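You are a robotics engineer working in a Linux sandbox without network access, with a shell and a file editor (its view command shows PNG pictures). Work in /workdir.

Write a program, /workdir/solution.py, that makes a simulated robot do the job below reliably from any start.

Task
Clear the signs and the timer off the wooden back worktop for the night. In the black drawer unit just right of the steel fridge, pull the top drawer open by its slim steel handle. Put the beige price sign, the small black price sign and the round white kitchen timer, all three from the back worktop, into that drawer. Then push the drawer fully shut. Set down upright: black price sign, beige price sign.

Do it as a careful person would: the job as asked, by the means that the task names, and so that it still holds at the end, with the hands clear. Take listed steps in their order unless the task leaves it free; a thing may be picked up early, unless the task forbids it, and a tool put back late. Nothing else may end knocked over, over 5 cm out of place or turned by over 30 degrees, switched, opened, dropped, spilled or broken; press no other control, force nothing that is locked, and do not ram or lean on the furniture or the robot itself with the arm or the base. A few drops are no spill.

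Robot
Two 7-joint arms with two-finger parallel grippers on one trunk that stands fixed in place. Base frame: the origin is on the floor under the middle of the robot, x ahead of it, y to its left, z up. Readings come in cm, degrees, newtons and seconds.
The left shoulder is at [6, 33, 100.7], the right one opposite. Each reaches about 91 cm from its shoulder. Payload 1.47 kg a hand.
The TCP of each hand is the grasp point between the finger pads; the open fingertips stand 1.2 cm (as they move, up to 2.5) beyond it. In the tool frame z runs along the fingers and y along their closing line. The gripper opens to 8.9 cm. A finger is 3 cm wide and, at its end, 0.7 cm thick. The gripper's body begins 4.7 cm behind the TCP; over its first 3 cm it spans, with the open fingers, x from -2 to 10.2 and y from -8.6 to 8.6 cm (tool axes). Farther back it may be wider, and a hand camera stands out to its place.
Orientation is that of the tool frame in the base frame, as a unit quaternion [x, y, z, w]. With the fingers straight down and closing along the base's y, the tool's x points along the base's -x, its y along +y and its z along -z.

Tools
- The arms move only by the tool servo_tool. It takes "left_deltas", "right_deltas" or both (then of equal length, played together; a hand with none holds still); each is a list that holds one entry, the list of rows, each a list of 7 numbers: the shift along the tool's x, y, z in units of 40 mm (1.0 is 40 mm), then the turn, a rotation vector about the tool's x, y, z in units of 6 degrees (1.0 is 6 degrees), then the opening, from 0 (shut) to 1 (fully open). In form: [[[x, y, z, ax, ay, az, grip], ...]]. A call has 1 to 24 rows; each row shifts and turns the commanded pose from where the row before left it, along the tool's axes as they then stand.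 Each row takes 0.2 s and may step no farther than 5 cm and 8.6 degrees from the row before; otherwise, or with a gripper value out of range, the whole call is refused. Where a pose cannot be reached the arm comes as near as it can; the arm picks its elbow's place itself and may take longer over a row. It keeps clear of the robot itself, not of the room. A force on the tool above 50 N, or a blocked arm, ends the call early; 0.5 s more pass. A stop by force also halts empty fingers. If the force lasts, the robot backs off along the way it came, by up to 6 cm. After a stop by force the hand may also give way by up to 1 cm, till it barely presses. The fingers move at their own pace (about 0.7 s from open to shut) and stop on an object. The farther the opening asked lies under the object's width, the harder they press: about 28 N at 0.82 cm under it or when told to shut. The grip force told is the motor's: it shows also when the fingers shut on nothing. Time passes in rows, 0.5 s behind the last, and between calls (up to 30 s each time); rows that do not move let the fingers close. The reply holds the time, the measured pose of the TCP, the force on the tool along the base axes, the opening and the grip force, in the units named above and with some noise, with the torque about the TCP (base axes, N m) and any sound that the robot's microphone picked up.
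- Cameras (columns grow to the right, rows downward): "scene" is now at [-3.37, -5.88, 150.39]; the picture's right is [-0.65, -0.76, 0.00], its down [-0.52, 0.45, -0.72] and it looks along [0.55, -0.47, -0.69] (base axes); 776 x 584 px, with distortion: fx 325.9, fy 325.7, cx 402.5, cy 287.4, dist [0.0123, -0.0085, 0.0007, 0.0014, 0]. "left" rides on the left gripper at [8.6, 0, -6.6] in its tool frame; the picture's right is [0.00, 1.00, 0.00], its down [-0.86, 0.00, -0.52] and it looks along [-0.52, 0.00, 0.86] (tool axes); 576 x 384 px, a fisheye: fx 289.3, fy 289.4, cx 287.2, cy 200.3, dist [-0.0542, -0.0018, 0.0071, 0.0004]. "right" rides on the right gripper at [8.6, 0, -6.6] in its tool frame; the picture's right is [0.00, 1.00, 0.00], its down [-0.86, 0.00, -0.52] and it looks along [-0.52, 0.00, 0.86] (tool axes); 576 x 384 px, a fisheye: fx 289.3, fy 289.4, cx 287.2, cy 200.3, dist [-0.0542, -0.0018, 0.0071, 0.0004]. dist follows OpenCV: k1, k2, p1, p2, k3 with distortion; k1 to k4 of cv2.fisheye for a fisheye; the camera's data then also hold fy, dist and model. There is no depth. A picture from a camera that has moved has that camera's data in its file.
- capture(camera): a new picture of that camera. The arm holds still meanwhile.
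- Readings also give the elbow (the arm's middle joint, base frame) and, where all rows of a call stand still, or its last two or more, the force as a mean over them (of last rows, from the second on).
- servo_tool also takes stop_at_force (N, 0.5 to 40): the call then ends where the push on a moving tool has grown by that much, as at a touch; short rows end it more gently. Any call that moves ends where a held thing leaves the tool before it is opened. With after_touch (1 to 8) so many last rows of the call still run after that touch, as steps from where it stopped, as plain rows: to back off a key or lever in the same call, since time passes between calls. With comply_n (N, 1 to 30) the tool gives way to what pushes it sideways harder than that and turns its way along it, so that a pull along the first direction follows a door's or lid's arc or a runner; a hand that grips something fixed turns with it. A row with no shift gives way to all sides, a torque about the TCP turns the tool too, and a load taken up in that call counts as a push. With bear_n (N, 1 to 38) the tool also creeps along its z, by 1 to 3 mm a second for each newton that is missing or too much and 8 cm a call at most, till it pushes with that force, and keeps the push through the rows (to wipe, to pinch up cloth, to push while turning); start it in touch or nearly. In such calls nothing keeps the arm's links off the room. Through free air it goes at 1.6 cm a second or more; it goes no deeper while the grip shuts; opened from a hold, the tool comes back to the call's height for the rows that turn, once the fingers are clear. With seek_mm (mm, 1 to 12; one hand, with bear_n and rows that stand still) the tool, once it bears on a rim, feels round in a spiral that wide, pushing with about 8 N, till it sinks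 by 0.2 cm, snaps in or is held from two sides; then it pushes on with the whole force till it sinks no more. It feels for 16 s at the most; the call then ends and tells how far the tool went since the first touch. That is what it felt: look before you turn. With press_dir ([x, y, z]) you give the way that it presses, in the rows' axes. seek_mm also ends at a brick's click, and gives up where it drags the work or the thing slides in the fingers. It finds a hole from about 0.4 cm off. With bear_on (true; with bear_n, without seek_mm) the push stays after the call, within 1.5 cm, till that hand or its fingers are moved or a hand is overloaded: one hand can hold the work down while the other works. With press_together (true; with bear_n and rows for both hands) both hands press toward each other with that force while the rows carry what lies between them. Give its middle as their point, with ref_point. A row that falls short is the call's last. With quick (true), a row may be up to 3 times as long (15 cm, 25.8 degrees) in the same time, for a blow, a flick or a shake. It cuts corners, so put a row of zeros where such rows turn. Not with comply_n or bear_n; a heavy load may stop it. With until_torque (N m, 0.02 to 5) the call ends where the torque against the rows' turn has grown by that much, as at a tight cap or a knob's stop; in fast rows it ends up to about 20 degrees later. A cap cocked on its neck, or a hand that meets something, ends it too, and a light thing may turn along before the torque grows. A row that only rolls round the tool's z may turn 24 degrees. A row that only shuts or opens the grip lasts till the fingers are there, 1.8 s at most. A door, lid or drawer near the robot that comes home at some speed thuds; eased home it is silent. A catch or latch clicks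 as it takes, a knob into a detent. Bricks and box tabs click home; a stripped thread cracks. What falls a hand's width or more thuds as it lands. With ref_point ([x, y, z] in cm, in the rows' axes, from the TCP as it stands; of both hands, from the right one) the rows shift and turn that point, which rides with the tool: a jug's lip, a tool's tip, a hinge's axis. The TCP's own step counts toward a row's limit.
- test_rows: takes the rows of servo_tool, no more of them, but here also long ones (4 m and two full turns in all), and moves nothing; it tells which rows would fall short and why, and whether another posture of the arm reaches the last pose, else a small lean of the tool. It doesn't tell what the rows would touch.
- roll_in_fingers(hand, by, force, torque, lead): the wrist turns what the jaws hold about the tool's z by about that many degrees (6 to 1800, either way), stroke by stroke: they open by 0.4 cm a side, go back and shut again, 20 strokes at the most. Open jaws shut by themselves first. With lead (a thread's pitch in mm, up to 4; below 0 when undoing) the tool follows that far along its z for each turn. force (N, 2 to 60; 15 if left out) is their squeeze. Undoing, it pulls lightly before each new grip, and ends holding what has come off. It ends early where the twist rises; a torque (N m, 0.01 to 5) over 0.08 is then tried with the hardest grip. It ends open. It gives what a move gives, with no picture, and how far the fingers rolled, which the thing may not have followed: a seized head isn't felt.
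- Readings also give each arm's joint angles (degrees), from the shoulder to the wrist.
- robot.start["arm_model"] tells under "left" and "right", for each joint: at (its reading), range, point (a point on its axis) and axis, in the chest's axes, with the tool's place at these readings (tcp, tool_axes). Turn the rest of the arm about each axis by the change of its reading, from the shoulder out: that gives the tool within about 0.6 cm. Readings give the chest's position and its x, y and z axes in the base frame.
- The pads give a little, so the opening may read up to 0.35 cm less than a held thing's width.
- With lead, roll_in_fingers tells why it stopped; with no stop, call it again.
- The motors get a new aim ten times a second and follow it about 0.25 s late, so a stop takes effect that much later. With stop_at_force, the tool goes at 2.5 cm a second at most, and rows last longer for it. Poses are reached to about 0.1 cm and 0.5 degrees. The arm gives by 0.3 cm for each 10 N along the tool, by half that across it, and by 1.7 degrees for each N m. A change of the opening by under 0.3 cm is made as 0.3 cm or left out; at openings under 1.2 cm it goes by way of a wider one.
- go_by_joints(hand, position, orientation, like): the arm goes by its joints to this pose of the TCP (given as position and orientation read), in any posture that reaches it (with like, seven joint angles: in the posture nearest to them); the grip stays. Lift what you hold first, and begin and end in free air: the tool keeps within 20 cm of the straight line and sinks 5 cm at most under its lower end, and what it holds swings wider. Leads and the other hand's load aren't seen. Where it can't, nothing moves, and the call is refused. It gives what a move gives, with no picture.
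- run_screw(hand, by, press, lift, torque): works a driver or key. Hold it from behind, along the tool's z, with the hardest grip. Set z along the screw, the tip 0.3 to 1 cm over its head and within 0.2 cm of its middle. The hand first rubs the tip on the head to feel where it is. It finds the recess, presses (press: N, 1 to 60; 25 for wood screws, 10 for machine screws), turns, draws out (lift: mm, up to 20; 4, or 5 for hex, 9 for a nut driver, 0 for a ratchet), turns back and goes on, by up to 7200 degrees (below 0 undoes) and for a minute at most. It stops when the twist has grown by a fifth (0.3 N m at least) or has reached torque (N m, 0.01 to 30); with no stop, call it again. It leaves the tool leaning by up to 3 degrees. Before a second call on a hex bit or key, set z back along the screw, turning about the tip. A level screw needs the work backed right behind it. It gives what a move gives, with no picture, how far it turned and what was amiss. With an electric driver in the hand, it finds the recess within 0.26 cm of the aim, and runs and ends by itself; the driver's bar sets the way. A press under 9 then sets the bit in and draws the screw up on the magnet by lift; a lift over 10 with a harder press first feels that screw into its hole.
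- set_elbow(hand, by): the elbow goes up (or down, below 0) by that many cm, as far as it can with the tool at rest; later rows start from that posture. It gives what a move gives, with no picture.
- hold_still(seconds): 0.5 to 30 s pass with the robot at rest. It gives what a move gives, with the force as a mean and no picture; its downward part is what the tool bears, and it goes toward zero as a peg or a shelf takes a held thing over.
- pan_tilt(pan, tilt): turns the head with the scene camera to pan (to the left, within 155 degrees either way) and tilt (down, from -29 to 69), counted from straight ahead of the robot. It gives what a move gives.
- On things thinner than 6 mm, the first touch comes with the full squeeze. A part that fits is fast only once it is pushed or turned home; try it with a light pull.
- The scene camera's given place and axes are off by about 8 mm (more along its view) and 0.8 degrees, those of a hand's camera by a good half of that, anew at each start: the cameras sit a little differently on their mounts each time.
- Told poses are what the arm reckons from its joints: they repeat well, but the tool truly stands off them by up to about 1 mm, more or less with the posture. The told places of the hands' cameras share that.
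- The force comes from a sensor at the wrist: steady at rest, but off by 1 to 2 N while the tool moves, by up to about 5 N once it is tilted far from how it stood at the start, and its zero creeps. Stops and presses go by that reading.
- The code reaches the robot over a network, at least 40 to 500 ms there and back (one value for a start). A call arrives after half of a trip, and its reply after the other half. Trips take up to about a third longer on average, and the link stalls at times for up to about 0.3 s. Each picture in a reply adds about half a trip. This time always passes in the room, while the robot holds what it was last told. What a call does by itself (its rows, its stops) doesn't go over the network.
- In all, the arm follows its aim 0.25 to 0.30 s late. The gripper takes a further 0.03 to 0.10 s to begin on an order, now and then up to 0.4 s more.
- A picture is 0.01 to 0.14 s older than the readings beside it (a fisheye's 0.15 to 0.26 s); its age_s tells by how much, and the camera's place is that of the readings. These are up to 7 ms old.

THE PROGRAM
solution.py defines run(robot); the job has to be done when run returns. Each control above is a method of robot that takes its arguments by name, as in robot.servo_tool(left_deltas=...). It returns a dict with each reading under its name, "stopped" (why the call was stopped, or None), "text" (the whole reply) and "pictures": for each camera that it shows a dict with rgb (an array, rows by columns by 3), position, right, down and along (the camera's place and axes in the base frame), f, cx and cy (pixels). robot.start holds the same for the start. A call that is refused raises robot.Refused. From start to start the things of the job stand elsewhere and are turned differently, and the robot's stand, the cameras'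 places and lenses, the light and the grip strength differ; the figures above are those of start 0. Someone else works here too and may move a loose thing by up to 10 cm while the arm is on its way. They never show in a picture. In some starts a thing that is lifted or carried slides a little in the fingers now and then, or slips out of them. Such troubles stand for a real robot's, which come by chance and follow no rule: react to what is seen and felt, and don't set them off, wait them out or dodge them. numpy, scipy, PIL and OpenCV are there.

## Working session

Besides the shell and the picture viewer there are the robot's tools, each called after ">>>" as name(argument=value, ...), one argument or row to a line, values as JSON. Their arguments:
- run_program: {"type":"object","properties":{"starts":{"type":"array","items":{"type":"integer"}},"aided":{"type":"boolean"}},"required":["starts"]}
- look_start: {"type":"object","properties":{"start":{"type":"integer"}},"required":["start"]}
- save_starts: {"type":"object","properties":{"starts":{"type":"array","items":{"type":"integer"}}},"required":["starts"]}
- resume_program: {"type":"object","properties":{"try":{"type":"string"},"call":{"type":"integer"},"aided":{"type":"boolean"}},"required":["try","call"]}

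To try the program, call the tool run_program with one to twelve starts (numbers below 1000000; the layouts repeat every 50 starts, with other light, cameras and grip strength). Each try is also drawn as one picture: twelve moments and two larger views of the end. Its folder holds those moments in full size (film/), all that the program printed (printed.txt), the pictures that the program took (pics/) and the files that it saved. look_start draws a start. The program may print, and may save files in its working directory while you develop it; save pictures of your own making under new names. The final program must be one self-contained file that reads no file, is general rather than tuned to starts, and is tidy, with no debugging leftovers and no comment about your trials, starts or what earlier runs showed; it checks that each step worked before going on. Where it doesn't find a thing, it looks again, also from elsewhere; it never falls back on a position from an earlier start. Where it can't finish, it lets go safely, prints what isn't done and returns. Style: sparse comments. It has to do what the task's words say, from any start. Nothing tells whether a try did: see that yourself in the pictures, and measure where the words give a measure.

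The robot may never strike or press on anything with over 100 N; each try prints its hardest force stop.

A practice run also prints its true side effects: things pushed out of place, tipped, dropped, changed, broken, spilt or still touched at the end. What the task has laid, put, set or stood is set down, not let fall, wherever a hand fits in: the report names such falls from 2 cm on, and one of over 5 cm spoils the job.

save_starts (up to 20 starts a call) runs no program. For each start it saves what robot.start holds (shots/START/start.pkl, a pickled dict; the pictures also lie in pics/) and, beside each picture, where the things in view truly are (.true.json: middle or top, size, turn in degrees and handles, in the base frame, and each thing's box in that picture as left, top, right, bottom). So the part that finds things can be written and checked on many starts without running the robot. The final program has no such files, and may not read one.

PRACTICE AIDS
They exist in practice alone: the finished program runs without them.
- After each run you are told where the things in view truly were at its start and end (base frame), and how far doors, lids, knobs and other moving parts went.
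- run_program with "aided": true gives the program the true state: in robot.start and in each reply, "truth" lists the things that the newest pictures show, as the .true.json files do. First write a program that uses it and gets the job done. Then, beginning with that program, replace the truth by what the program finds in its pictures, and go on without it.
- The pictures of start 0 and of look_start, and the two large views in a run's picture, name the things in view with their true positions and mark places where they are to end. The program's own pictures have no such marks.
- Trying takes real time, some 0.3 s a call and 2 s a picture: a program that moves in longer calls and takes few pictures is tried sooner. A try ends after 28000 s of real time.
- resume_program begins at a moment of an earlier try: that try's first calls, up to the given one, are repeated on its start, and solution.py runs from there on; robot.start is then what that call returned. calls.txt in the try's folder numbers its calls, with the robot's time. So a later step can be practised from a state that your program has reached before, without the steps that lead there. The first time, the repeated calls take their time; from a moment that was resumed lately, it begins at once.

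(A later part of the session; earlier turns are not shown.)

View /tmp/sheet.png

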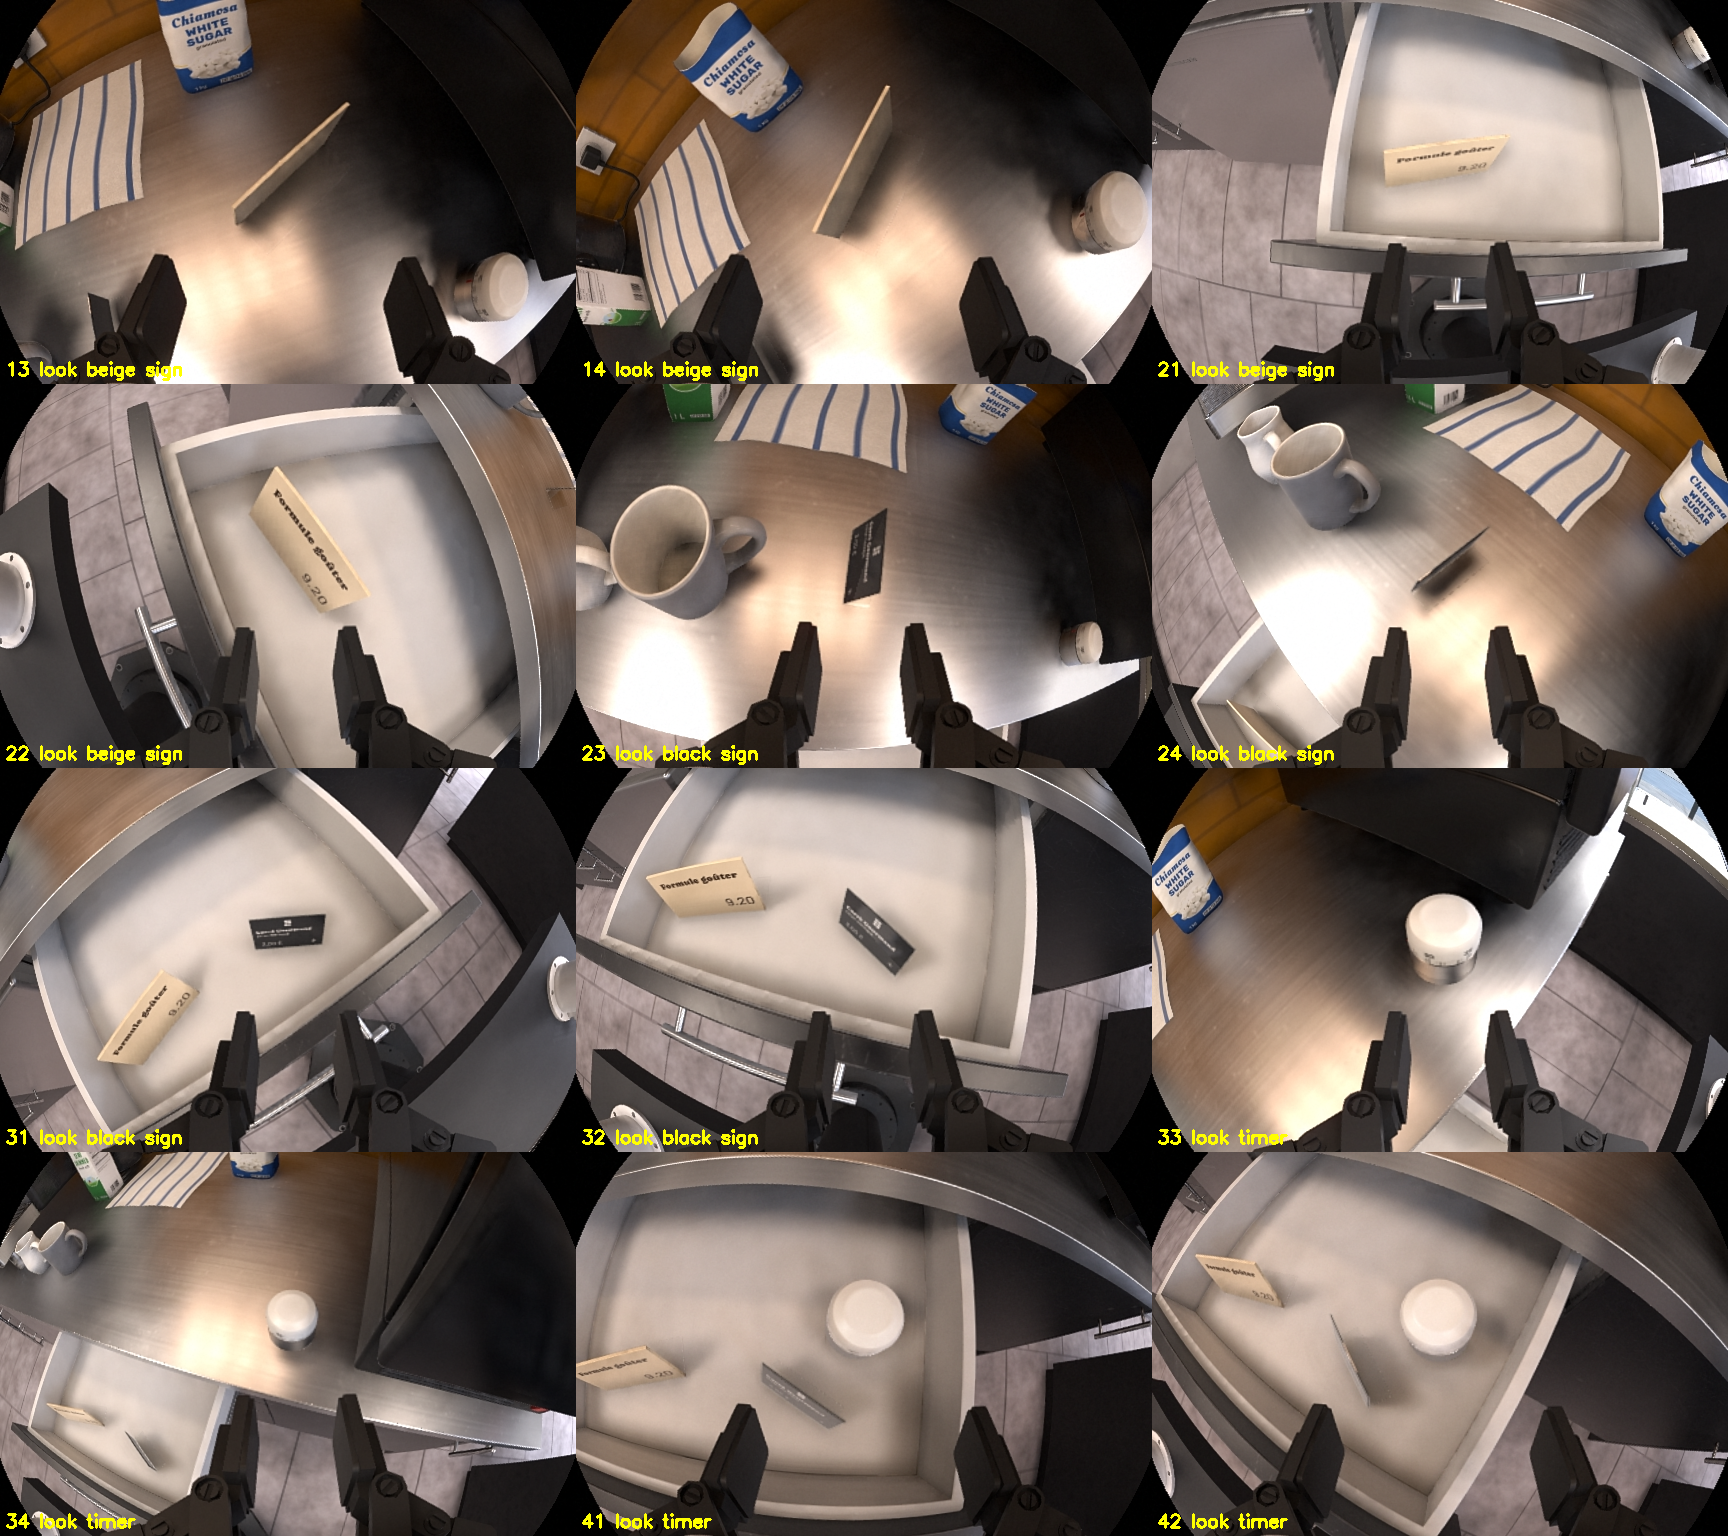

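>>> run_program(
  starts=[53,56,57,58,59,60,62,64,65,66,72,78],
  aided=true,
)

```text
start 53: the program ran to its end; ended at 406 s after 216 calls; force stops 0; side effects: none; picture: runs/022_start53/film.png
truly, at the start (base frame, cm): top right back counter drawer middle [78.6, 14.0, 78.8], slid to 3.0 (shut 0.0, open 47.5); kitchen timer middle [81.9, -7.9, 92.7], turned -150.0 degrees; price sign middle [73.3, -3.9, 93.9], turned 81.0 degrees; beige price sign middle [63.2, -4.3, 95.0], turned 145.0 degrees; oven door middle [60.1, -41.0, 122.9], turned to 0.0 degrees (shut 0.0, open 88.0)
truly, at the end (base frame, cm): top right back counter drawer middle [81.6, 14.0, 78.8], slid to 0.0 (shut 0.0, open 47.5); kitchen timer middle [78.5, 11.5, 78.5], turned -101.0 degrees; oven stop key middle [60.2, -29.3, 153.0], slid to -0.0 (shut 0.0, open 0.2); oven time dial middle [59.1, -29.3, 147.5], turned to 0.0 degrees (shut 0.0, open 180.0); oven start key middle [60.2, -52.7, 153.0], slid to -0.0 (shut 0.0, open 0.2)
truly, parts that move: top right back counter drawer slides from 0 (shut) to 475 (open) mm: 30 at the start, -0 to 287.9 on the way, 0 at the end; oven door turns from 0 (shut) to 88 (open) degrees: 0 at the start, 0 to 0 on the way, 0 at the end; right espresso machine steam knob turns from 0 (shut) to 90 (open) degrees: 0 at the start, 0 to 0 on the way, 0 at the end; oven time dial turns from 0 (shut) to 180 (open) degrees: 0 at the start, 0 to 0 on the way, 0 at the end; dial turns from 0 (shut) to 355 (open) degrees: 0 at the start, 0 to 0 on the way, 0 at the end; coffee grinder speed dial turns from 0 (shut) to 120 (open) degrees: 0 at the start, 0 to 0 on the way, 0 at the end; oven power switch turns from -9 (shut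) to 9 (open) degrees: 9 at the start, 9 to 9 on the way, 9 at the end; second right back counter drawer slides from 0 (shut) to 475 (open) mm: 0 at the start, 0 to 0 on the way, 0 at the end
ok ['REFUSED left [  58.  -20.  -20.   92.   -7.  107. -143.] [-1', 'REFUSED right [  37.   -8.   -1.   81.   -0.  107. -144.] [ ', 'REFUSED right [ 28. -20.   4. 102. -18.  49. -47.] [  0. -50', 'REFUSED left [  6.   2.   6. 104. -30.  33.  41.] [-15. -50.', 'POSTURE left 40.0 [ -4. -24.   3. 100. -15.  39.  21.] [-15.', 'REFUSED left [ 20. -20.  -2. 131.  37.  15. -42.] [-15. -50.', 'POSTURE left 41.0 [  2. -24.   6. 108.   5.  22.   8.] [-15.', 'REFUSED right [ 34. -17.  -7. 114.   0.  13.  -9.] [  0. -50', 'REFUSED left [  3. -20.   3. 104.   1.  26.  10.] [-15. -50.', 'LOST lowering stopped in row 6 (right hand): the held thing ', 'right on its back right 1.4799034146538876 [[0.0, 1.0, -0.2]', 'REFUSED left [  8. -12.  -1.  92. -11.  30.   2.] [-15. -50.', 'REFUSED right [ 14. -22.  20. 107. -36.  45.  10.] [  0. -50']

start 56: the program ran to its end; ended at 389 s after 211 calls; force stops 0; side effects: none; picture: runs/022_start56/film.png
truly, at the start (base frame, cm): top right back counter drawer middle [83.6, 19.0, 78.8], slid to 3.0 (shut 0.0, open 47.5); kitchen timer middle [65.0, 2.9, 92.7], turned -12.0 degrees; price sign middle [82.1, 3.7, 93.9], turned -5.0 degrees; beige price sign middle [80.2, -5.7, 95.0], turned 71.0 degrees; oven door middle [65.1, -36.0, 122.9], turned to 0.0 degrees (shut 0.0, open 88.0); dial middle [65.0, 2.9, 95.8], turned to 0.0 degrees (shut 0.0, open 355.0)
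truly, at the end (base frame, cm): top right back counter drawer middle [86.6, 19.0, 78.8], slid to 0.0 (shut 0.0, open 47.5); kitchen timer middle [79.6, 6.3, 78.5], turned -60.0 degrees; price sign middle [73.6, 12.5, 79.6], turned -120.0 degrees; beige price sign middle [82.0, 28.1, 80.8], turned 120.0 degrees; oven stop key middle [65.2, -24.3, 153.0], slid to -0.0 (shut 0.0, open 0.2); oven time dial middle [64.1, -24.3, 147.5], turned to 0.0 degrees (shut 0.0, open 180.0); oven start key middle [65.2, -47.7, 153.0], slid to -0.0 (shut 0.0, open 0.2)
truly, parts that move: top right back counter drawer slides from 0 (shut) to 475 (open) mm: 30 at the start, -0 to 286.3 on the way, 0 at the end; oven door turns from 0 (shut) to 88 (open) degrees: 0 at the start, 0 to 0 on the way, 0 at the end; dial turns from 0 (shut) to 355 (open) degrees: 0 at the start, 0 to 0 on the way, 0 at the end; oven time dial turns from 0 (shut) to 180 (open) degrees: 0 at the start, 0 to 0 on the way, 0 at the end; right espresso machine steam knob turns from 0 (shut) to 90 (open) degrees: 0 at the start, 0 to 0 on the way, 0 at the end; coffee grinder speed dial turns from 0 (shut) to 120 (open) degrees: 0 at the start, 0 to 0 on the way, 0 at the end; second right back counter drawer slides from 0 (shut) to 475 (open) mm: 0 at the start, 0 to 0 on the way, 0 at the end; third right back counter drawer slides from 0 (shut) to 475 (open) mm: 0 at the start, 0 to 0 on the way, 0 at the end
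ok ['REFUSED right [  52.  -13.  -14.   90.   -3.  103. -143.] [ ', 'REFUSED right [ 34. -18.  -2. 111.  12.  18.  -4.] [  0. -50', 'REFUSED right [ 29. -13.  -4.  95.  -3.  25.  -7.] [  0. -50', 'REFUSED left [  6. -18.   6. 142. -13.  -7.  43.] [-15. -50.', 'REFUSED right [ 20. -17.   9. 102. -17.  18.  30.] [  0. -50', 'REFUSED right [ 47. -18.  -3. 108. -53.  61.  36.] [  0. -50', 'REFUSED right [ 35.  -6.  -5.  98. -18.  14.  29.] [  0. -50', 'REFUSED left [  7. -16.  -2. 107.   6.  13.  -4.] [-15. -50.', 'REFUSED right [ 18. -15.   5.  93. -20.  21.  10.] [  0. -50', '   MOVED price sign [82.0, 3.8, 95.8] -5.0 -> [44.8, 12.5, 9', 'REFUSED left [-10. -18.  11.  99.   8.  66. -52.] [-15. -50.', 'REFUSED right [ 45.  -6. -11.  84. -14.  66.  56.] [  0. -50', 'POSTURE left 40.0 [  5. -22.  24. 141.  -3.   6.  14.] [-15.', 'POSTURE left 40.0 [  2. -23.   5. 107.   2.  46. -12.] [-15.', 'POSTURE left 29.0 [171. -49.  -1.  95. 172. 135.  -5.] [136.', 'REFUSED right [ 34. -18.  -7.  96. -27.  43. -53.] [  0. -50']

start 57: the program ran to its end; ended at 358 s after 201 calls; force stops 0; side effects: none; picture: runs/022_start57/film.png
truly, at the start (base frame, cm): top right back counter drawer middle [73.5, -1.0, 78.8], slid to 3.0 (shut 0.0, open 47.5); kitchen timer middle [74.7, -35.5, 92.7], turned 1.0 degrees; price sign middle [83.2, -11.7, 93.9], turned -51.0 degrees; beige price sign middle [57.2, -24.0, 95.0], turned -165.0 degrees; oven door middle [55.1, -56.0, 122.9], turned to 0.0 degrees (shut 0.0, open 88.0); mug middle [67.0, 8.7, 95.7], turned -70.0 degrees; milk jug middle [65.0, 20.7, 96.0], turned -90.0 degrees; right espresso machine steam knob middle [60.6, 45.5, 129.2], turned to 0.0 degrees (shut 0.0, open 90.0)
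truly, at the end (base frame, cm): top right back counter drawer middle [76.5, -1.0, 78.8], slid to -0.0 (shut 0.0, open 47.5); top right back counter drawer inside top [83.1, -1.0, 76.8], turned -90.0 degrees; beige price sign middle [68.9, 10.1, 80.8], turned -135.0 degrees; oven stop key middle [55.2, -44.3, 153.0], slid to -0.0 (shut 0.0, open 0.2); oven time dial middle [54.1, -44.3, 147.5], turned to 0.0 degrees (shut 0.0, open 180.0); oven start key middle [55.2, -67.7, 153.0], slid to -0.0 (shut 0.0, open 0.2)
truly, parts that move: top right back counter drawer slides from 0 (shut) to 475 (open) mm: 30 at the start, -0 to 287.2 on the way, -0 at the end; oven door turns from 0 (shut) to 88 (open) degrees: 0 at the start, 0 to 0 on the way, 0 at the end; right espresso machine steam knob turns from 0 (shut) to 90 (open) degrees: 0 at the start, 0 to 0 on the way, 0 at the end; coffee grinder speed dial turns from 0 (shut) to 120 (open) degrees: 0 at the start, 0 to 0 on the way, 0 at the end; dial turns from 0 (shut) to 355 (open) degrees: 0 at the start, 0 to 0 on the way, 0 at the end; second right back counter drawer slides from 0 (shut) to 475 (open) mm: 0 at the start, 0 to 0 on the way, 0 at the end; third right back counter drawer slides from 0 (shut) to 475 (open) mm: 0 at the start, 0 to 0 on the way, 0 at the end; oven power switch turns from -9 (shut) to 9 (open) degrees: 9 at the start, 9 to 9 on the way, 9 at the end
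ok ['REFUSED left [  40.   -8.   -4.   83.   -1.  106. -144.] [  ', 'REFUSED left [ 18.  -2.   3. 107. -11.  32.  -5.] [  0. -50.', 'REFUSED right [ 24. -18.   8. 131.  24.  10. -24.] [  0. -50', 'REFUSED left [ 17. -20.  21. 147.  13. -15.  -4.] [  0. -50.', 'REFUSED left [ 33. -13.   2.  91. -30.  53.  47.] [  0. -50.', 'REFUSED right [ 37. -10.   5.  87. -21.  69.  62.] [  0. -50', 'REFUSED left [ 22. -17.  -9.  96.  -4.  34.   9.] [  0. -50.', 'REFUSED right [ 41. -17. -14. 102. -12.  65.  77.] [  0. -50', 'REFUSED left [ 29.   1.   3.  81. -17.  50.  26.] [  0. -50.', 'REFUSED right [ 34. -15.  -1.  98. -15.  66.  77.] [  0. -50', 'REFUSED left [ -12.  -10.   72.  113.  -56.   58. -111.] [  ', 'REFUSED right [ 28. -21.   2. 118. -32.  60. -31.] [  0. -50']

start 58: the program ran to its end; ended at 429 s after 226 calls; force stops 0; side effects: none; picture: runs/022_start58/film.png
truly, at the start (base frame, cm): top right back counter drawer middle [73.5, 9.0, 78.8], slid to 3.0 (shut 0.0, open 47.5); kitchen timer middle [88.9, -13.8, 92.7], turned -67.0 degrees; price sign middle [65.0, -13.7, 93.9], turned 109.0 degrees; beige price sign middle [82.0, 1.2, 95.0], turned 49.0 degrees; oven door middle [55.1, -46.0, 122.9], turned to 0.0 degrees (shut 0.0, open 88.0); mug middle [72.5, 23.0, 95.7], turned -70.0 degrees
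truly, at the end (base frame, cm): top right back counter drawer middle [76.5, 9.0, 78.8], slid to 0.0 (shut 0.0, open 47.5); oven stop key middle [55.2, -34.3, 153.0], slid to -0.0 (shut 0.0, open 0.2); oven time dial middle [54.1, -34.3, 147.5], turned to 0.0 degrees (shut 0.0, open 180.0); oven start key middle [55.2, -57.7, 153.0], slid to -0.0 (shut 0.0, open 0.2)
truly, parts that move: top right back counter drawer slides from 0 (shut) to 475 (open) mm: 30 at the start, -0 to 289 on the way, 0 at the end; oven door turns from 0 (shut) to 88 (open) degrees: 0 at the start, 0 to 0 on the way, 0 at the end; oven time dial turns from 0 (shut) to 180 (open) degrees: 0 at the start, 0 to 0 on the way, 0 at the end; right espresso machine steam knob turns from 0 (shut) to 90 (open) degrees: 0 at the start, 0 to 0 on the way, 0 at the end; coffee grinder speed dial turns from 0 (shut) to 120 (open) degrees: 0 at the start, 0 to 0 on the way, 0 at the end; right espresso machine brew knob turns from 0 (shut) to 60 (open) degrees: 0 at the start, 0 to 0 on the way, 0 at the end; dial turns from 0 (shut) to 355 (open) degrees: 0 at the start, 0 to 0 on the way, 0 at the end; second right back counter drawer slides from 0 (shut) to 475 (open) mm: 0 at the start, 0 to 0 on the way, 0 at the end
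ok ['REFUSED left [ 12.  -9.  -1. 118. -11.  25.  15.] [-15. -50.', 'REFUSED right [ 26. -19.   6. 115. -13.  12.  21.] [  0. -50', 'REFUSED left [ 10.  -8.  25. 125.  -5.   4.  37.] [-15. -50.', 'REFUSED left [  6. -14.   1. 103.  14.  13. -12.] [-15. -50.', 'LOST lowering stopped in row 2 (right hand): the held thing ', 'right on its back right 2.0516556562670396 [[0.9, 0.1, 0.5],', 'POSTURE left 40.0 [ 7.  2. -3. 99.  8. 72. 22.] [-15. -50.  ', 'POSTURE left 29.0 [171. -49.  -1.  95. 173. 136.  -5.] [136.', 'POSTURE right 38.0 [ 34. -23.  -7.  97. -12.  56.  44.] [  0', 'REFUSED left [  18.  -18.   21.  122.  -32.   45. -109.] [-1', 'REFUSED right [ 26. -19.   9. 112. -49.  51.  11.] [  0. -50']

start 59: the program ran to its end; ended at 284 s after 165 calls; force stops 0; side effects: none; picture: runs/022_start59/film.png
truly, at the start (base frame, cm): top right back counter drawer middle [69.0, -49.2, 78.8], slid to 3.0 (shut 0.0, open 47.5); kitchen timer middle [57.1, -57.0, 92.7], turned -76.0 degrees; price sign middle [89.2, -38.9, 93.9], turned -139.0 degrees; beige price sign middle [71.3, -47.9, 95.0], turned -61.0 degrees; dial middle [57.1, -57.0, 95.8], turned to 0.0 degrees (shut 0.0, open 355.0); oven door middle [17.0, -75.0, 122.9], turned to 0.0 degrees (shut 0.0, open 88.0)
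truly, at the end (base frame, cm): top right back counter drawer middle [71.1, -51.3, 78.8], slid to -0.0 (shut 0.0, open 47.5)
truly, parts that move: top right back counter drawer slides from 0 (shut) to 475 (open) mm: 30 at the start, -0 to 274 on the way, -0 at the end; dial turns from 0 (shut) to 355 (open) degrees: 0 at the start, 0 to 0 on the way, 0 at the end; oven door turns from 0 (shut) to 88 (open) degrees: 0 at the start, 0 to 0 on the way, 0 at the end; oven time dial turns from 0 (shut) to 180 (open) degrees: 0 at the start, 0 to 0 on the way, 0 at the end; right espresso machine steam knob turns from 0 (shut) to 90 (open) degrees: 0 at the start, 0 to 0 on the way, 0 at the end; right espresso machine brew knob turns from 0 (shut) to 60 (open) degrees: 0 at the start, 0 to 0 on the way, 0 at the end; coffee grinder speed dial turns from 0 (shut) to 120 (open) degrees: 0 at the start, 0 to 0 on the way, 0 at the end; second right back counter drawer slides from 0 (shut) to 475 (open) mm: 0 at the start, 0 to 0 on the way, 0 at the end
ok ['REFUSED left [ 24. -21.   2.  88.  -0.  68. -64.] [  0. -50.', 'REFUSED left [ 20. -13.  -1.  90.  11.  31.   1.] [  0. -50.', 'REFUSED left [26.  2. -1. 74. -4. 28.  5.] [  0. -50.   0.  ', 'POSTURE left 39.0 [ 13. -24.  -0.  84.  -2.  36.   2.] [  0.', 'POSTURE right 3.0 [ 16.   1.  -2. 119. -10.  86. 134.] [ 54.', 'REFUSED right [ 20. -10.   1.  91. -18.  67.  66.] [  0. -50', 'REFUSED left [32. -5. -2. 97.  2.  1. 40.] [  0. -50.   0.  ']

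start 60: the program ran to its end; ended at 340 s after 188 calls; force stops 0; side effects: none; picture: runs/022_start60/film.png
truly, at the start (base frame, cm): top right back counter drawer middle [78.6, 14.0, 78.8], slid to 3.0 (shut 0.0, open 47.5); kitchen timer middle [75.5, -8.7, 92.7], turned -89.0 degrees; price sign middle [85.6, -0.1, 93.9], turned -149.0 degrees; beige price sign middle [61.4, -0.1, 95.0], turned -132.0 degrees; oven door middle [60.1, -41.0, 122.9], turned to 0.0 degrees (shut 0.0, open 88.0)
truly, at the end (base frame, cm): top right back counter drawer middle [81.6, 14.0, 78.8], slid to 0.0 (shut 0.0, open 47.5); kitchen timer middle [80.5, 4.1, 78.5], turned -90.0 degrees; oven stop key middle [60.2, -29.3, 153.0], slid to -0.0 (shut 0.0, open 0.2); oven time dial middle [59.1, -29.3, 147.5], turned to 0.0 degrees (shut 0.0, open 180.0); oven start key middle [60.2, -52.7, 153.0], slid to -0.0 (shut 0.0, open 0.2)
truly, parts that move: top right back counter drawer slides from 0 (shut) to 475 (open) mm: 30 at the start, -0 to 287.4 on the way, 0 at the end; oven door turns from 0 (shut) to 88 (open) degrees: 0 at the start, 0 to 0 on the way, 0 at the end; dial turns from 0 (shut) to 355 (open) degrees: 0 at the start, 0 to 0 on the way, 0 at the end; right espresso machine steam knob turns from 0 (shut) to 90 (open) degrees: 0 at the start, 0 to 0 on the way, 0 at the end; coffee grinder speed dial turns from 0 (shut) to 120 (open) degrees: 0 at the start, 0 to 0 on the way, 0 at the end; oven power switch turns from -9 (shut) to 9 (open) degrees: 9 at the start, 9 to 9 on the way, 9 at the end; second right back counter drawer slides from 0 (shut) to 475 (open) mm: 0 at the start, 0 to 0 on the way, 0 at the end; third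 right back counter drawer slides from 0 (shut) to 475 (open) mm: 0 at the start, 0 to 0 on the way, 0 at the end
ok ['REFUSED right [  57.  -14.  -19.   84.   -5.  108. -143.] [ ', 'REFUSED right [ 28. -20.   5. 102. -18.  49. -47.] [  0. -50', 'POSTURE left 40.0 [ 46. -22. -26. 133.   8.  12. -21.] [-15.', 'POSTURE left 40.0 [  2. -23.   6. 107.   6.  21.   8.] [-15.', 'REFUSED left [-15. -50.   0.  95.  -0.  45.   0.] [ 31. -28.', 'REFUSED left [  7. -12.  -2.  91. -19.  35.  14.] [-15. -50.', 'REFUSED left [  3. -17.   4. 106.  -7.  16.  -9.] [-15. -50.', 'REFUSED right [ 26. -16.   2.  95. -22.  39.  13.] [  0. -50']

start 62: the program ran to its end; ended at 398 s after 222 calls; force stops 0; side effects: none; picture: runs/022_start62/film.png
truly, at the start (base frame, cm): top right back counter drawer middle [78.5, 9.0, 78.8], slid to 3.0 (shut 0.0, open 47.5); kitchen timer middle [74.8, -13.9, 92.7], turned -35.0 degrees; price sign middle [74.6, 17.0, 93.9], turned -106.0 degrees; beige price sign middle [74.7, -2.0, 95.0], turned -147.0 degrees; oven door middle [60.1, -46.0, 122.9], turned to 0.0 degrees (shut 0.0, open 88.0); mug middle [72.0, 29.2, 95.7], turned -70.0 degrees
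truly, at the end (base frame, cm): top right back counter drawer middle [81.5, 9.0, 78.8], slid to 0.0 (shut 0.0, open 47.5); oven stop key middle [60.2, -34.3, 153.0], slid to -0.0 (shut 0.0, open 0.2); oven time dial middle [59.1, -34.3, 147.5], turned to 0.0 degrees (shut 0.0, open 180.0); oven start key middle [60.2, -57.7, 153.0], slid to -0.0 (shut 0.0, open 0.2)
truly, parts that move: top right back counter drawer slides from 0 (shut) to 475 (open) mm: 30 at the start, -0 to 286.3 on the way, 0 at the end; oven door turns from 0 (shut) to 88 (open) degrees: 0 at the start, 0 to 0 on the way, 0 at the end; oven time dial turns from 0 (shut) to 180 (open) degrees: 0 at the start, 0 to 0 on the way, 0 at the end; dial turns from 0 (shut) to 355 (open) degrees: 0 at the start, 0 to 0.1 on the way, 0.1 at the end; right espresso machine steam knob turns from 0 (shut) to 90 (open) degrees: 0 at the start, 0 to 0 on the way, 0 at the end; coffee grinder speed dial turns from 0 (shut) to 120 (open) degrees: 0 at the start, 0 to 0 on the way, 0 at the end; right espresso machine brew knob turns from 0 (shut) to 60 (open) degrees: 0 at the start, 0 to 0 on the way, 0 at the end; second right back counter drawer slides from 0 (shut) to 475 (open) mm: 0 at the start, 0 to 0 on the way, 0 at the end
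ok ['REFUSED right [  42.  -10.   -6.   84.   -1.  106. -144.] [ ', 'REFUSED right [ 35. -14.   8. 113. -46.  64.  76.] [  0. -50', 'REFUSED left [  6.  -0.   4. 108.  -9.  26.  12.] [-15. -50.', 'REFUSED right [ 17.  -3.  22. 131.  14. -16. -11.] [  0. -50', 'REFUSED left [ 34. -17. -10. 130.  16.  10. -21.] [-15. -50.', 'REFUSED left [ 10. -21.   0. 107.   3.  18.  -3.] [-15. -50.', 'REFUSED right [ 34. -20.   9. 114. -32.  51.  21.] [  0. -50', 'REFUSED left [ -1. -22.  -2. 118. -17.  -0.   9.] [-15. -50.', '   MOVED beige price sign [74.7, -2.0, 95.0] -147.0 -> [75.5', 'POSTURE left 40.0 [  8. -23.  -3. 116.   5.  10.  -3.] [-15.', '   MOVED beige price sign [75.6, 4.2, 96.8] -146.0 -> [43.5,', 'REFUSED left [ 13.  -5.   0. 132.  10.   3.  13.] [-15. -50.', 'REFUSED right [ 33. -17.   1. 103. -25.  50.  63.] [  0. -50', 'REFUSED left [ 12. -15.  -2.  98.   4.  28. -16.] [-15. -50.', 'REFUSED right [ 21. -17.   4. 110. -41.  40. -76.] [  0. -50', 'REFUSED left [ 17. -15.  10. 113.  14.  11.  36.] [-15. -50.']

start 64: the program ran to its end; ended at 368 s after 208 calls; force stops 0; side effects: none; picture: runs/022_start64/film.png
truly, at the start (base frame, cm): top right back counter drawer middle [78.5, 9.0, 78.8], slid to 3.0 (shut 0.0, open 47.5); kitchen timer middle [72.9, -4.8, 92.7], turned -176.0 degrees; price sign middle [68.2, 15.9, 93.9], turned -126.0 degrees; beige price sign middle [75.4, 16.8, 95.0], turned 93.0 degrees; dial middle [72.9, -4.8, 95.8], turned to 0.0 degrees (shut 0.0, open 355.0); oven door middle [60.1, -46.0, 122.9], turned to 0.0 degrees (shut 0.0, open 88.0)
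truly, at the end (base frame, cm): top right back counter drawer middle [81.5, 9.0, 78.8], slid to 0.0 (shut 0.0, open 47.5); kitchen timer middle [74.5, -0.9, 78.5], turned -179.0 degrees; price sign middle [69.8, 9.6, 79.6], turned -60.0 degrees; beige price sign middle [74.7, 18.9, 80.8], turned 90.0 degrees; oven stop key middle [60.2, -34.3, 153.0], slid to -0.0 (shut 0.0, open 0.2); oven time dial middle [59.1, -34.3, 147.5], turned to 0.0 degrees (shut 0.0, open 180.0); oven start key middle [60.2, -57.7, 153.0], slid to -0.0 (shut 0.0, open 0.2)
truly, parts that move: top right back counter drawer slides from 0 (shut) to 475 (open) mm: 30 at the start, -0 to 284.3 on the way, 0 at the end; dial turns from 0 (shut) to 355 (open) degrees: 0 at the start, 0 to 0 on the way, 0 at the end; oven door turns from 0 (shut) to 88 (open) degrees: 0 at the start, 0 to 0 on the way, 0 at the end; right espresso machine steam knob turns from 0 (shut) to 90 (open) degrees: 0 at the start, 0 to 0 on the way, 0 at the end; coffee grinder speed dial turns from 0 (shut) to 120 (open) degrees: 0 at the start, 0 to 0 on the way, 0 at the end; right espresso machine brew knob turns from 0 (shut) to 60 (open) degrees: 0 at the start, 0 to 0 on the way, 0 at the end; second right back counter drawer slides from 0 (shut) to 475 (open) mm: 0 at the start, 0 to 0 on the way, 0 at the end; third right back counter drawer slides from 0 (shut) to 475 (open) mm: 0 at the start, 0 to 0 on the way, 0 at the end
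ok ['REFUSED right [  40.  -11.   -2.   96.   -0.   95. -142.] [ ', 'REFUSED right [ 36. -14.   7. 113. -46.  64.  76.] [  0. -50', 'REFUSED left [  7.   0.   4. 108.  -9.  26.  12.] [-15. -50.', 'REFUSED right [ 17.  -3.  22. 131.  12. -16.  -9.] [  0. -50', 'REFUSED left [ 34. -17. -10. 130.  16.  10. -22.] [-15. -50.', 'REFUSED left [ 12. -21.  -2. 107.   1.  18.  -1.] [-15. -50.', 'REFUSED right [ 34. -21.   8. 115. -32.  50.  21.] [  0. -50', 'REFUSED left [ -10.  -19.   -4.  141.   44.   65. -128.] [-1', 'REFUSED right [ 19. -21.   8. 114.  10.  22. -20.] [  0. -50', 'REFUSED left [ -6. -17.  22. 141. -25.   7.  12.] [-15. -50.', 'REFUSED right [ 34.  -4.   6.  83. -20.  72.  66.] [  0. -50', 'REFUSED left [ 16. -16.  -2. 113.  15.  -0.  -6.] [-15. -50.', 'REFUSED right [ 19. -14.   4. 119.  45.  21. -30.] [  0. -50', 'REFUSED right [ 21. -21.  10. 105. -54.  46.  33.] [  0. -50']

start 65: the program ran to its end; ended at 382 s after 203 calls; force stops 0; side effects: none; picture: runs/022_start65/film.png
truly, at the start (base frame, cm): top right back counter drawer middle [83.5, 19.0, 78.8], slid to 3.0 (shut 0.0, open 47.5); kitchen timer middle [85.7, 5.3, 92.7], turned -68.0 degrees; price sign middle [64.4, 20.0, 93.9], turned -52.0 degrees; beige price sign middle [70.7, 8.7, 95.0], turned -41.0 degrees; oven door middle [65.1, -36.0, 122.9], turned to 0.0 degrees (shut 0.0, open 88.0)
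truly, at the end (base frame, cm): top right back counter drawer middle [86.5, 19.0, 78.8], slid to 0.0 (shut 0.0, open 47.5); kitchen timer middle [77.5, 16.5, 78.5], turned -165.0 degrees; price sign middle [76.6, 31.2, 79.6], turned -105.0 degrees; beige price sign middle [80.1, 5.9, 80.8], turned -14.0 degrees; oven stop key middle [65.2, -24.3, 153.0], slid to -0.0 (shut 0.0, open 0.2); oven time dial middle [64.1, -24.3, 147.5], turned to 0.0 degrees (shut 0.0, open 180.0); oven start key middle [65.2, -47.7, 153.0], slid to -0.0 (shut 0.0, open 0.2)
truly, parts that move: top right back counter drawer slides from 0 (shut) to 475 (open) mm: 30 at the start, -0 to 285.5 on the way, 0 at the end; oven door turns from 0 (shut) to 88 (open) degrees: 0 at the start, 0 to 0 on the way, 0 at the end; oven stop key slides from 0 (shut) to 2 (open) mm: -0 at the start, -0 to -0 on the way, -0 at the end; oven time dial turns from 0 (shut) to 180 (open) degrees: 0 at the start, 0 to 0 on the way, 0 at the end; right espresso machine steam knob turns from 0 (shut) to 90 (open) degrees: 0 at the start, 0 to 0 on the way, 0 at the end; dial turns from 0 (shut) to 355 (open) degrees: 0 at the start, 0 to 0 on the way, 0 at the end; coffee grinder speed dial turns from 0 (shut) to 120 (open) degrees: 0 at the start, 0 to 0 on the way, 0 at the end; second right back counter drawer slides from 0 (shut) to 475 (open) mm: 0 at the start, 0 to 0 on the way, 0 at the end
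ok ['REFUSED right [  40.  -13.    5.   87.    1.  106. -135.] [ ', 'REFUSED right [ 34. -18.  -2. 111.  12.  17.  -4.] [  0. -50', 'REFUSED right [ 29. -13.  -4.  96.  -3.  25.  -7.] [  0. -50', 'REFUSED left [  6. -18.   6. 142. -13.  -7.  43.] [-15. -50.', 'REFUSED right [ 20. -17.  10. 102. -17.  18.  30.] [  0. -50', 'REFUSED right [ 42. -17.  -4. 111. -40.  40.  24.] [  0. -50', 'REFUSED left [ 16. -16.   6. 138.  -6.   4.   8.] [-15. -50.', 'POSTURE right 38.0 [ 18. -24.   6. 123.   1. -24.  -5.] [  0', 'REFUSED right [ 25. -20.  -0. 117. -32.  -1.   5.] [  0. -50', 'REFUSED right [ 19. -17.  10. 113.   2.  13.  -5.] [  0. -50', 'REFUSED left [ -1. -19.   3. 107.   0.  15.  -1.] [-15. -50.', 'REFUSED right [  7.  -4.  20.  95. -16.  14.  -6.] [  0. -50', 'REFUSED right [ 35.  -2.  -2. 108.   3.  14. -22.] [  0. -50']

start 66: the program ran to its end; ended at 417 s after 255 calls; force stops 1, the hardest at 50 N; side effects: none; picture: runs/022_start66/film.png
truly, at the start (base frame, cm): top right back counter drawer middle [78.6, 14.0, 78.8], slid to 3.0 (shut 0.0, open 47.5); kitchen timer middle [72.2, -14.3, 92.7], turned -41.0 degrees; price sign middle [70.2, -5.1, 93.9], turned -15.0 degrees; beige price sign middle [87.8, 5.5, 95.0], turned 1.0 degrees; oven door middle [60.1, -41.0, 122.9], turned to 0.0 degrees (shut 0.0, open 88.0); dial middle [72.2, -14.3, 95.8], turned to 0.0 degrees (shut 0.0, open 355.0)
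truly, at the end (base frame, cm): top right back counter drawer middle [81.6, 14.0, 78.8], slid to 0.0 (shut 0.0, open 47.5); beige price sign middle [77.3, 13.8, 80.8], turned 62.0 degrees; oven stop key middle [60.2, -29.3, 153.0], slid to -0.0 (shut 0.0, open 0.2); oven time dial middle [59.1, -29.3, 147.5], turned to 0.0 degrees (shut 0.0, open 180.0); oven start key middle [60.2, -52.7, 153.0], slid to -0.0 (shut 0.0, open 0.2)
truly, parts that move: top right back counter drawer slides from 0 (shut) to 475 (open) mm: 30 at the start, -0 to 286.1 on the way, 0 at the end; oven door turns from 0 (shut) to 88 (open) degrees: 0 at the start, 0 to 0 on the way, 0 at the end; dial turns from 0 (shut) to 355 (open) degrees: 0 at the start, 0 to 0 on the way, 0 at the end; right espresso machine steam knob turns from 0 (shut) to 90 (open) degrees: 0 at the start, 0 to 0 on the way, 0 at the end; coffee grinder speed dial turns from 0 (shut) to 120 (open) degrees: 0 at the start, 0 to 0 on the way, 0 at the end; oven power switch turns from -9 (shut) to 9 (open) degrees: 9 at the start, 9 to 9 on the way, 9 at the end; second right back counter drawer slides from 0 (shut) to 475 (open) mm: 0 at the start, 0 to 0 on the way, 0 at the end; third right back counter drawer slides from 0 (shut) to 475 (open) mm: 0 at the start, 0 to 0 on the way, 0 at the end
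ok ['REFUSED right [ 28. -20.   4. 102. -18.  49. -47.] [  0. -50', 'REFUSED left [  5.   2.   7. 104. -30.  34.  41.] [-15. -50.', 'POSTURE left 40.0 [ -5. -24.   4.  99. -15.  39.  21.] [-15.', 'REFUSED right [ 23.  -7.   8. 102. -25.  23.   9.] [  0. -50', 'REFUSED left [ 20. -20.  -2. 131.  36.  15. -42.] [-15. -50.', 'REFUSED left [  2. -23.   6. 107.   6.  21.   8.] [-15. -50.', 'LOST carrying stopped in row 14 (left hand): the held thing ', 'REFUSED left [ 22. -21. -11.  96. -15.  70.  71.] [-15. -50.', 'shove left 0.20849160544018647 [-2.8 -0.5  0. ]', 'REFUSED right [ 34. -20.  -4. 122. -10.   4.  14.] [  0. -50', 'right on its back right 2.06889208654341 [[-0.9, -0.1, -0.5]', 'REFUSED right [ 33. -16.  -0. 101. -25.  50.  62.] [  0. -50', 'REFUSED left [  3. -22.   4. 113.  -3.  15.  16.] [-15. -50.', 'REFUSED right [ 27. -20.   3. 114.   1.  19.  -1.] [  0. -50', 'REFUSED left [ 10. -17.   0. 100.  -1.  27. -11.] [-15. -50.', 'POSTURE left 41.0 [ 27. -23.  -5. 117.  49.   7.  24.] [-15.', 'REFUSED right [ 31. -22.   3.  96. -36.  52.  18.] [  0. -50']

start 72: the program ran to its end; ended at 383 s after 175 calls; force stops 0; side effects: none; picture: runs/022_start72/film.png
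truly, at the start (base frame, cm): top right back counter drawer middle [65.4, -38.6, 78.8], slid to 3.0 (shut 0.0, open 47.5); kitchen timer middle [63.9, -49.4, 92.7], turned -59.0 degrees; price sign middle [58.6, -21.5, 93.9], turned -126.0 degrees; beige price sign middle [43.1, -48.4, 95.0], turned -144.0 degrees; oven door middle [13.5, -64.4, 122.9], turned to 0.0 degrees (shut 0.0, open 88.0)
truly, at the end (base frame, cm): top right back counter drawer middle [67.6, -40.7, 78.8], slid to 0.0 (shut 0.0, open 47.5); kitchen timer middle [68.7, -24.1, 78.5], turned 135.0 degrees; price sign middle [61.0, -30.6, 79.6], turned -135.0 degrees; beige price sign middle [55.7, -42.3, 80.8], turned -120.0 degrees; oven time dial middle [21.0, -55.4, 147.5], turned to 0.0 degrees (shut 0.0, open 180.0)
truly, parts that move: top right back counter drawer slides from 0 (shut) to 475 (open) mm: 30 at the start, -0 to 230.2 on the way, 0 at the end; oven door turns from 0 (shut) to 88 (open) degrees: 0 at the start, 0 to 0 on the way, 0 at the end; oven time dial turns from 0 (shut) to 180 (open) degrees: 0 at the start, 0 to 0 on the way, 0 at the end; dial turns from 0 (shut) to 355 (open) degrees: 0 at the start, 0 to 0.1 on the way, 0.1 at the end; right espresso machine steam knob turns from 0 (shut) to 90 (open) degrees: 0 at the start, 0 to 0 on the way, 0 at the end; coffee grinder speed dial turns from 0 (shut) to 120 (open) degrees: 0 at the start, 0 to 0 on the way, 0 at the end; second right back counter drawer slides from 0 (shut) to 475 (open) mm: 0 at the start, 0 to 0 on the way, 0 at the end; third right back counter drawer slides from 0 (shut) to 475 (open) mm: 0 at the start, 0 to 0 on the way, 0 at the end
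ok ['REFUSED left [  50.   -2.    4.   87.    0.   96. -125.] [  ', 'REFUSED left [ 35. -11.  -4.  90.  -2.  26.  17.] [  0. -50.', 'REFUSED left [ 36. -11.  -3.  91.   3.  30. -14.] [  0. -50.', 'REFUSED left [ 22. -22.   3. 115.   4.  10.  -3.] [  0. -50.', 'REFUSED right [ -0. -22.  12. 107.  10.  46. -38.] [  0. -50']

start 78: the program ran to its end; ended at 321 s after 173 calls; force stops 0; side effects: none; picture: runs/022_start78/film.png
truly, at the start (base frame, cm): top right back counter drawer middle [65.5, -45.6, 78.8], slid to 3.0 (shut 0.0, open 47.5); kitchen timer middle [43.0, -45.7, 92.7], turned -39.0 degrees; price sign middle [41.6, -57.1, 93.9], turned 4.0 degrees; beige price sign middle [53.2, -70.4, 95.0], turned 92.0 degrees; dial middle [43.0, -45.7, 95.8], turned to 0.0 degrees (shut 0.0, open 355.0); oven door middle [13.5, -71.5, 122.9], turned to 0.0 degrees (shut 0.0, open 88.0); mug middle [63.5, -38.3, 95.7], turned -115.0 degrees
truly, at the end (base frame, cm): top right back counter drawer middle [67.6, -47.8, 78.8], slid to 0.0 (shut 0.0, open 47.5)
truly, parts that move: top right back counter drawer slides from 0 (shut) to 475 (open) mm: 30 at the start, -0 to 224.9 on the way, 0 at the end; dial turns from 0 (shut) to 355 (open) degrees: 0 at the start, 0 to 0 on the way, 0 at the end; oven door turns from 0 (shut) to 88 (open) degrees: 0 at the start, 0 to 0 on the way, 0 at the end; oven time dial turns from 0 (shut) to 180 (open) degrees: 0 at the start, 0 to 0 on the way, 0 at the end; right espresso machine steam knob turns from 0 (shut) to 90 (open) degrees: 0 at the start, 0 to 0 on the way, 0 at the end; coffee grinder speed dial turns from 0 (shut) to 120 (open) degrees: 0 at the start, 0 to 0 on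 the way, 0 at the end; second right back counter drawer slides from 0 (shut) to 475 (open) mm: 0 at the start, 0 to 0 on the way, 0 at the end; third right back counter drawer slides from 0 (shut) to 475 (open) mm: 0 at the start, 0 to 0 on the way, 0 at the end
ok ['REFUSED left [  48.   -1.    7.   84.    0.   97. -125.] [  ', 'REFUSED right [-59. -18.  19.  95.   6. 101. 141.] [  0. -50', 'REFUSED left [ 40. -18.  -2. 121.  23.   8.  36.] [  0. -50.', 'LOST lowering stopped in row 4 (right hand): the held thing ', 'REFUSED left [37. -0. -4. 79. -5. 27. -5.] [  0. -50.   0.  ', 'REFUSED right [ 23. -12.   2.  95. -20.  72.  69.] [  0. -50', 'REFUSED left [ 35. -11.  -0. 102.   8.   9. -21.] [  0. -50.', '   MOVED kitchen timer [42.9, -45.7, 94.5] -39.0 -> [52.6, -', 'REFUSED left [ 13. -11.   6. 108.  -3.  22. -39.] [  0. -50.']
```

```bash
cd /workdir; cat runs/022*/notes.txt | grep REFUSED | sed 's/.*\] //' | sort | uniq -c; cat runs/022*/notes.txt | grep -E "REFUSED|POSTURE" | grep -v "\-50\.   0\.  95\.   0\.  45\.   0\.\]" | cut -c1-220; grep -v "REFUSED\|POSTURE" runs/022_start66/notes.txt | cut -c1-190 | head -50; grep -n "stop" runs/022_start66/calls.txt
```

```text
    113 it found no way there; nothing moved
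POSTURE left 29.0 [171. -49.  -1.  95. 172. 135.  -5.] [136. -57. -20. 109. 150.  88.   7.] [ -17.  -27.   37.   80.   51.  -75. -102.] None
POSTURE left 29.0 [171. -49.  -1.  95. 173. 136.  -5.] [136. -57. -20. 109. 151.  88.   7.] [ -17.  -27.   36.   81.   51.  -74. -102.] None
POSTURE right 3.0 [ 16.   1.  -2. 119. -10.  86. 134.] [ 54.   0.  -2. 128. -37.  93. 144.] [ 35.   0.  17. 128. -37.  93. 144.] None
REFUSED left [-15. -50.   0.  95.  -0.  45.   0.] [ 31. -28.  -0. 147.  22.   8. -24.] it found no way there; nothing moved
stroke [4.2 0.1 0.1] 1.15
drawer felt 28.68 true 28.61
   look beige sign t 100.1 [30.8 -8.5 95. ] in hand [-1.5 -1.6 15.1] yaw 1.0 tilt 0 [91.0, 99.1]
   look beige sign t 102.7 [30.8 -8.5 95. ] in hand [-2.1 -1.9 15.3] yaw 1.0 tilt 0 [91.0, 99.1]
plan beige sign left 1.6 4.6 pitch 51.0 [0. 0.] 2.2 [-11.1  10.   76.8 105. ]
   pre beige sign t 107.8 [30.8 -8.5 95. ] in hand [ 0.1 -0.9 13. ] yaw 1.0 tilt 0 [91.0, 99.1]
   near beige sign t 109.5 [30.8 -8.5 95. ] in hand [ 0.2 -1.   8.1] yaw 1.0 tilt 0 [91.0, 99.1]
pinch 0.3 [1.1 0.4 1.2]
   pinch beige sign t 113.8 [30.7 -8.5 95. ] in hand [ 3.2 -1.   3.7] yaw 1.0 tilt 0 [91.0, 99.1]
   lift beige sign t 115.3 [30.7 -8.5 96.6] in hand [ 3.3 -1.   3.7] yaw 1.0 tilt 1 [92.4, 100.7]
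LOST carrying stopped in row 14 (left hand): the held thing left the tool; the commanded pose is now the measured one es: [[1.0, 0.0, 0.0], [0.0, 1.0, 0.0], [0.0, 0.0, 1.0]]
head pan, tilt: [12.1, 43.1]
heard: thud
stopped in row 14 (left hand): the held thing left the tool; the commanded pose is now the measured one
   lost beige sign t 122.5 [-9.1  1.5 77.7] in hand [-12.6  -5.   14.8] yaw 66.0 tilt 106 [74.6, 80.9]
   lost beige sign t 122.5 [-9.1  1.5 77.7] in hand [-12.6  -5.   14.8] yaw 66.0 tilt 106 [74.6, 80.9]
   look beige sign t 135.9 [-9.1  1.5 77.7] in hand [-8.6  0.6 18.1] yaw 66.0 tilt 106 [74.6, 80.9]
   look beige sign t 139.7 [-9.1  1.5 77.7] in hand [-7.  -3.2 19.6] yaw 66.0 tilt 106 [74.6, 80.9]
shove left 0.20849160544018647 [-2.8 -0.5  0. ]
   look beige sign t 164.6 [-11.3   1.   77.7] in hand [-5.8  6.9 18. ] yaw 66.0 tilt 106 [74.6, 80.9]
   look beige sign t 172.6 [-11.3   1.   77.7] in hand [-10.5  -4.4  22.8] yaw 66.0 tilt 106 [74.6, 80.9]
right on its back right 2.06889208654341 [[-0.9, -0.1, -0.5], [0.0, 1.0, -0.2], [0.5, -0.2, -0.9]]
(1.0 4.6 F9 t106)(0.3 4.7 F9 t97)(-0.3 4.7 F9 t89)(-0.9 4.7 F9 t82)(-1.6 4.6 F8 t71)(-1.7 2.7 F0 t36)   look beige sign t 202.9 [-8.3 -0.2 80.8] in hand [-1.4 -0.1 15.2] yaw 62.0 tilt 0 [76.
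   look beige sign t 204.9 [-8.3 -0.2 80.8] in hand [-1.5 -0.5 15.3] yaw 62.0 tilt 0 [76.7, 84.8]
   look black sign t 214.1 [ 13.2 -19.1  93.9] in hand [-1.7 -1.1 15.7] yaw -15.0 tilt 0 [91.0, 96.7]
   look black sign t 222.8 [ 13.2 -19.1  93.9] in hand [-3.8 -1.  21.2] yaw -15.0 tilt 0 [91.0, 96.7]
plan black sign left 1.8 4.6 pitch 70.0 [0. 0.] 1.6 [ -15.1   12.5   76.8 -105. ]
   pre black sign t 236.5 [ 13.2 -19.1  93.9] in hand [-0.1 -0.4 12.4] yaw -15.0 tilt 0 [91.0, 96.7]
   near black sign t 238.1 [ 13.2 -19.1  93.9] in hand [-0.2 -0.4  7.5] yaw -15.0 tilt 0 [91.0, 96.7]
pinch 0.3 [ 0.2 -0.2 -0.7]
   pinch black sign t 242.2 [ 13.2 -19.   93.9] in hand [ 0.9 -0.4  2.2] yaw -15.0 tilt 0 [91.0, 96.8]
   lift black sign t 244.0 [ 13.1 -19.   95.6] in hand [ 0.9 -0.4  2.1] yaw -15.0 tilt 0 [92.7, 98.5]
   above black sign t 251.7 [-14.6  11.6  93.9] in hand [ 1.4 -0.4  4.1] yaw -105.0 tilt 1 [90.9, 96.8]
lowered [-0.  -0.1  3. ] [0.2 0.1 0.2] [-0.2 -0.5 -0.3] None
down [ 0.  -0.1  1.8] [0.1 0.  2.8]
   put black sign t 265.0 [-14.6  11.4  79.6] in hand [-1.4 -3.9 16.4] yaw -105.0 tilt 0 [76.7, 82.5]
   look black sign t 266.7 [-14.6  11.4  79.6] in hand [-4.2 -1.  21.1] yaw -105.0 tilt 0 [76.7, 82.5]
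   look black sign t 275.6 [-14.6  11.4  79.6] in hand [-2.   1.2 16.4] yaw -105.0 tilt 0 [76.7, 82.5]
   look timer t 284.2 [ 15.2 -28.3  92.7] in hand [-3.1 -0.1 16.8] yaw -41.0 tilt 0 [91.0, 94.4]
   look timer t 285.7 [ 15.2 -28.3  92.7] in hand [-2.9  0.4 16.9] yaw -41.0 tilt 0 [91.0, 94.4]
plan timer right 2.5 8.9 pitch 70.0 [0. 0.] 2.3 [ -7.1 -12.5  76.8 -45. ]
   pre timer t 303.5 [ 15.2 -28.3  92.7] in hand [-2.5 -0.  12.8] yaw -41.0 tilt 0 [91.0, 94.4]
   near timer t 305.0 [ 15.2 -28.3  92.7] in hand [-2.5  0.1  7.9] yaw -41.0 tilt 0 [91.0, 94.4]
pinch 6.22 [0.8 0.  0.5]
   pinch timer t 309.9 [ 15.1 -28.3  92.7] in hand [-0.6  0.   2.7] yaw -41.0 tilt 0 [91.0, 94.5]
   lift timer t 311.6 [ 15.2 -28.3  94.5] in hand [-0.5  0.   2.7] yaw -40.0 tilt 0 [92.7, 96.2]
   above timer t 317.1 [ -7.  -12.5  94.6] in hand [-0.5  0.   2.6] yaw -45.0 tilt 0 [92.8, 96.3]
lowered [ 0.1 -0.   3. ] [0.1 0.3 0.2] [ 0.4  0.1 -1.2] None
down [ 0.1  0.  -0. ] [0.8 0.1 3.6]
   put timer t 334.6 [ -7.1 -12.5  78.5] in hand [-5.   0.  14.8] yaw -44.0 tilt 0 [76.7, 80.2]
```

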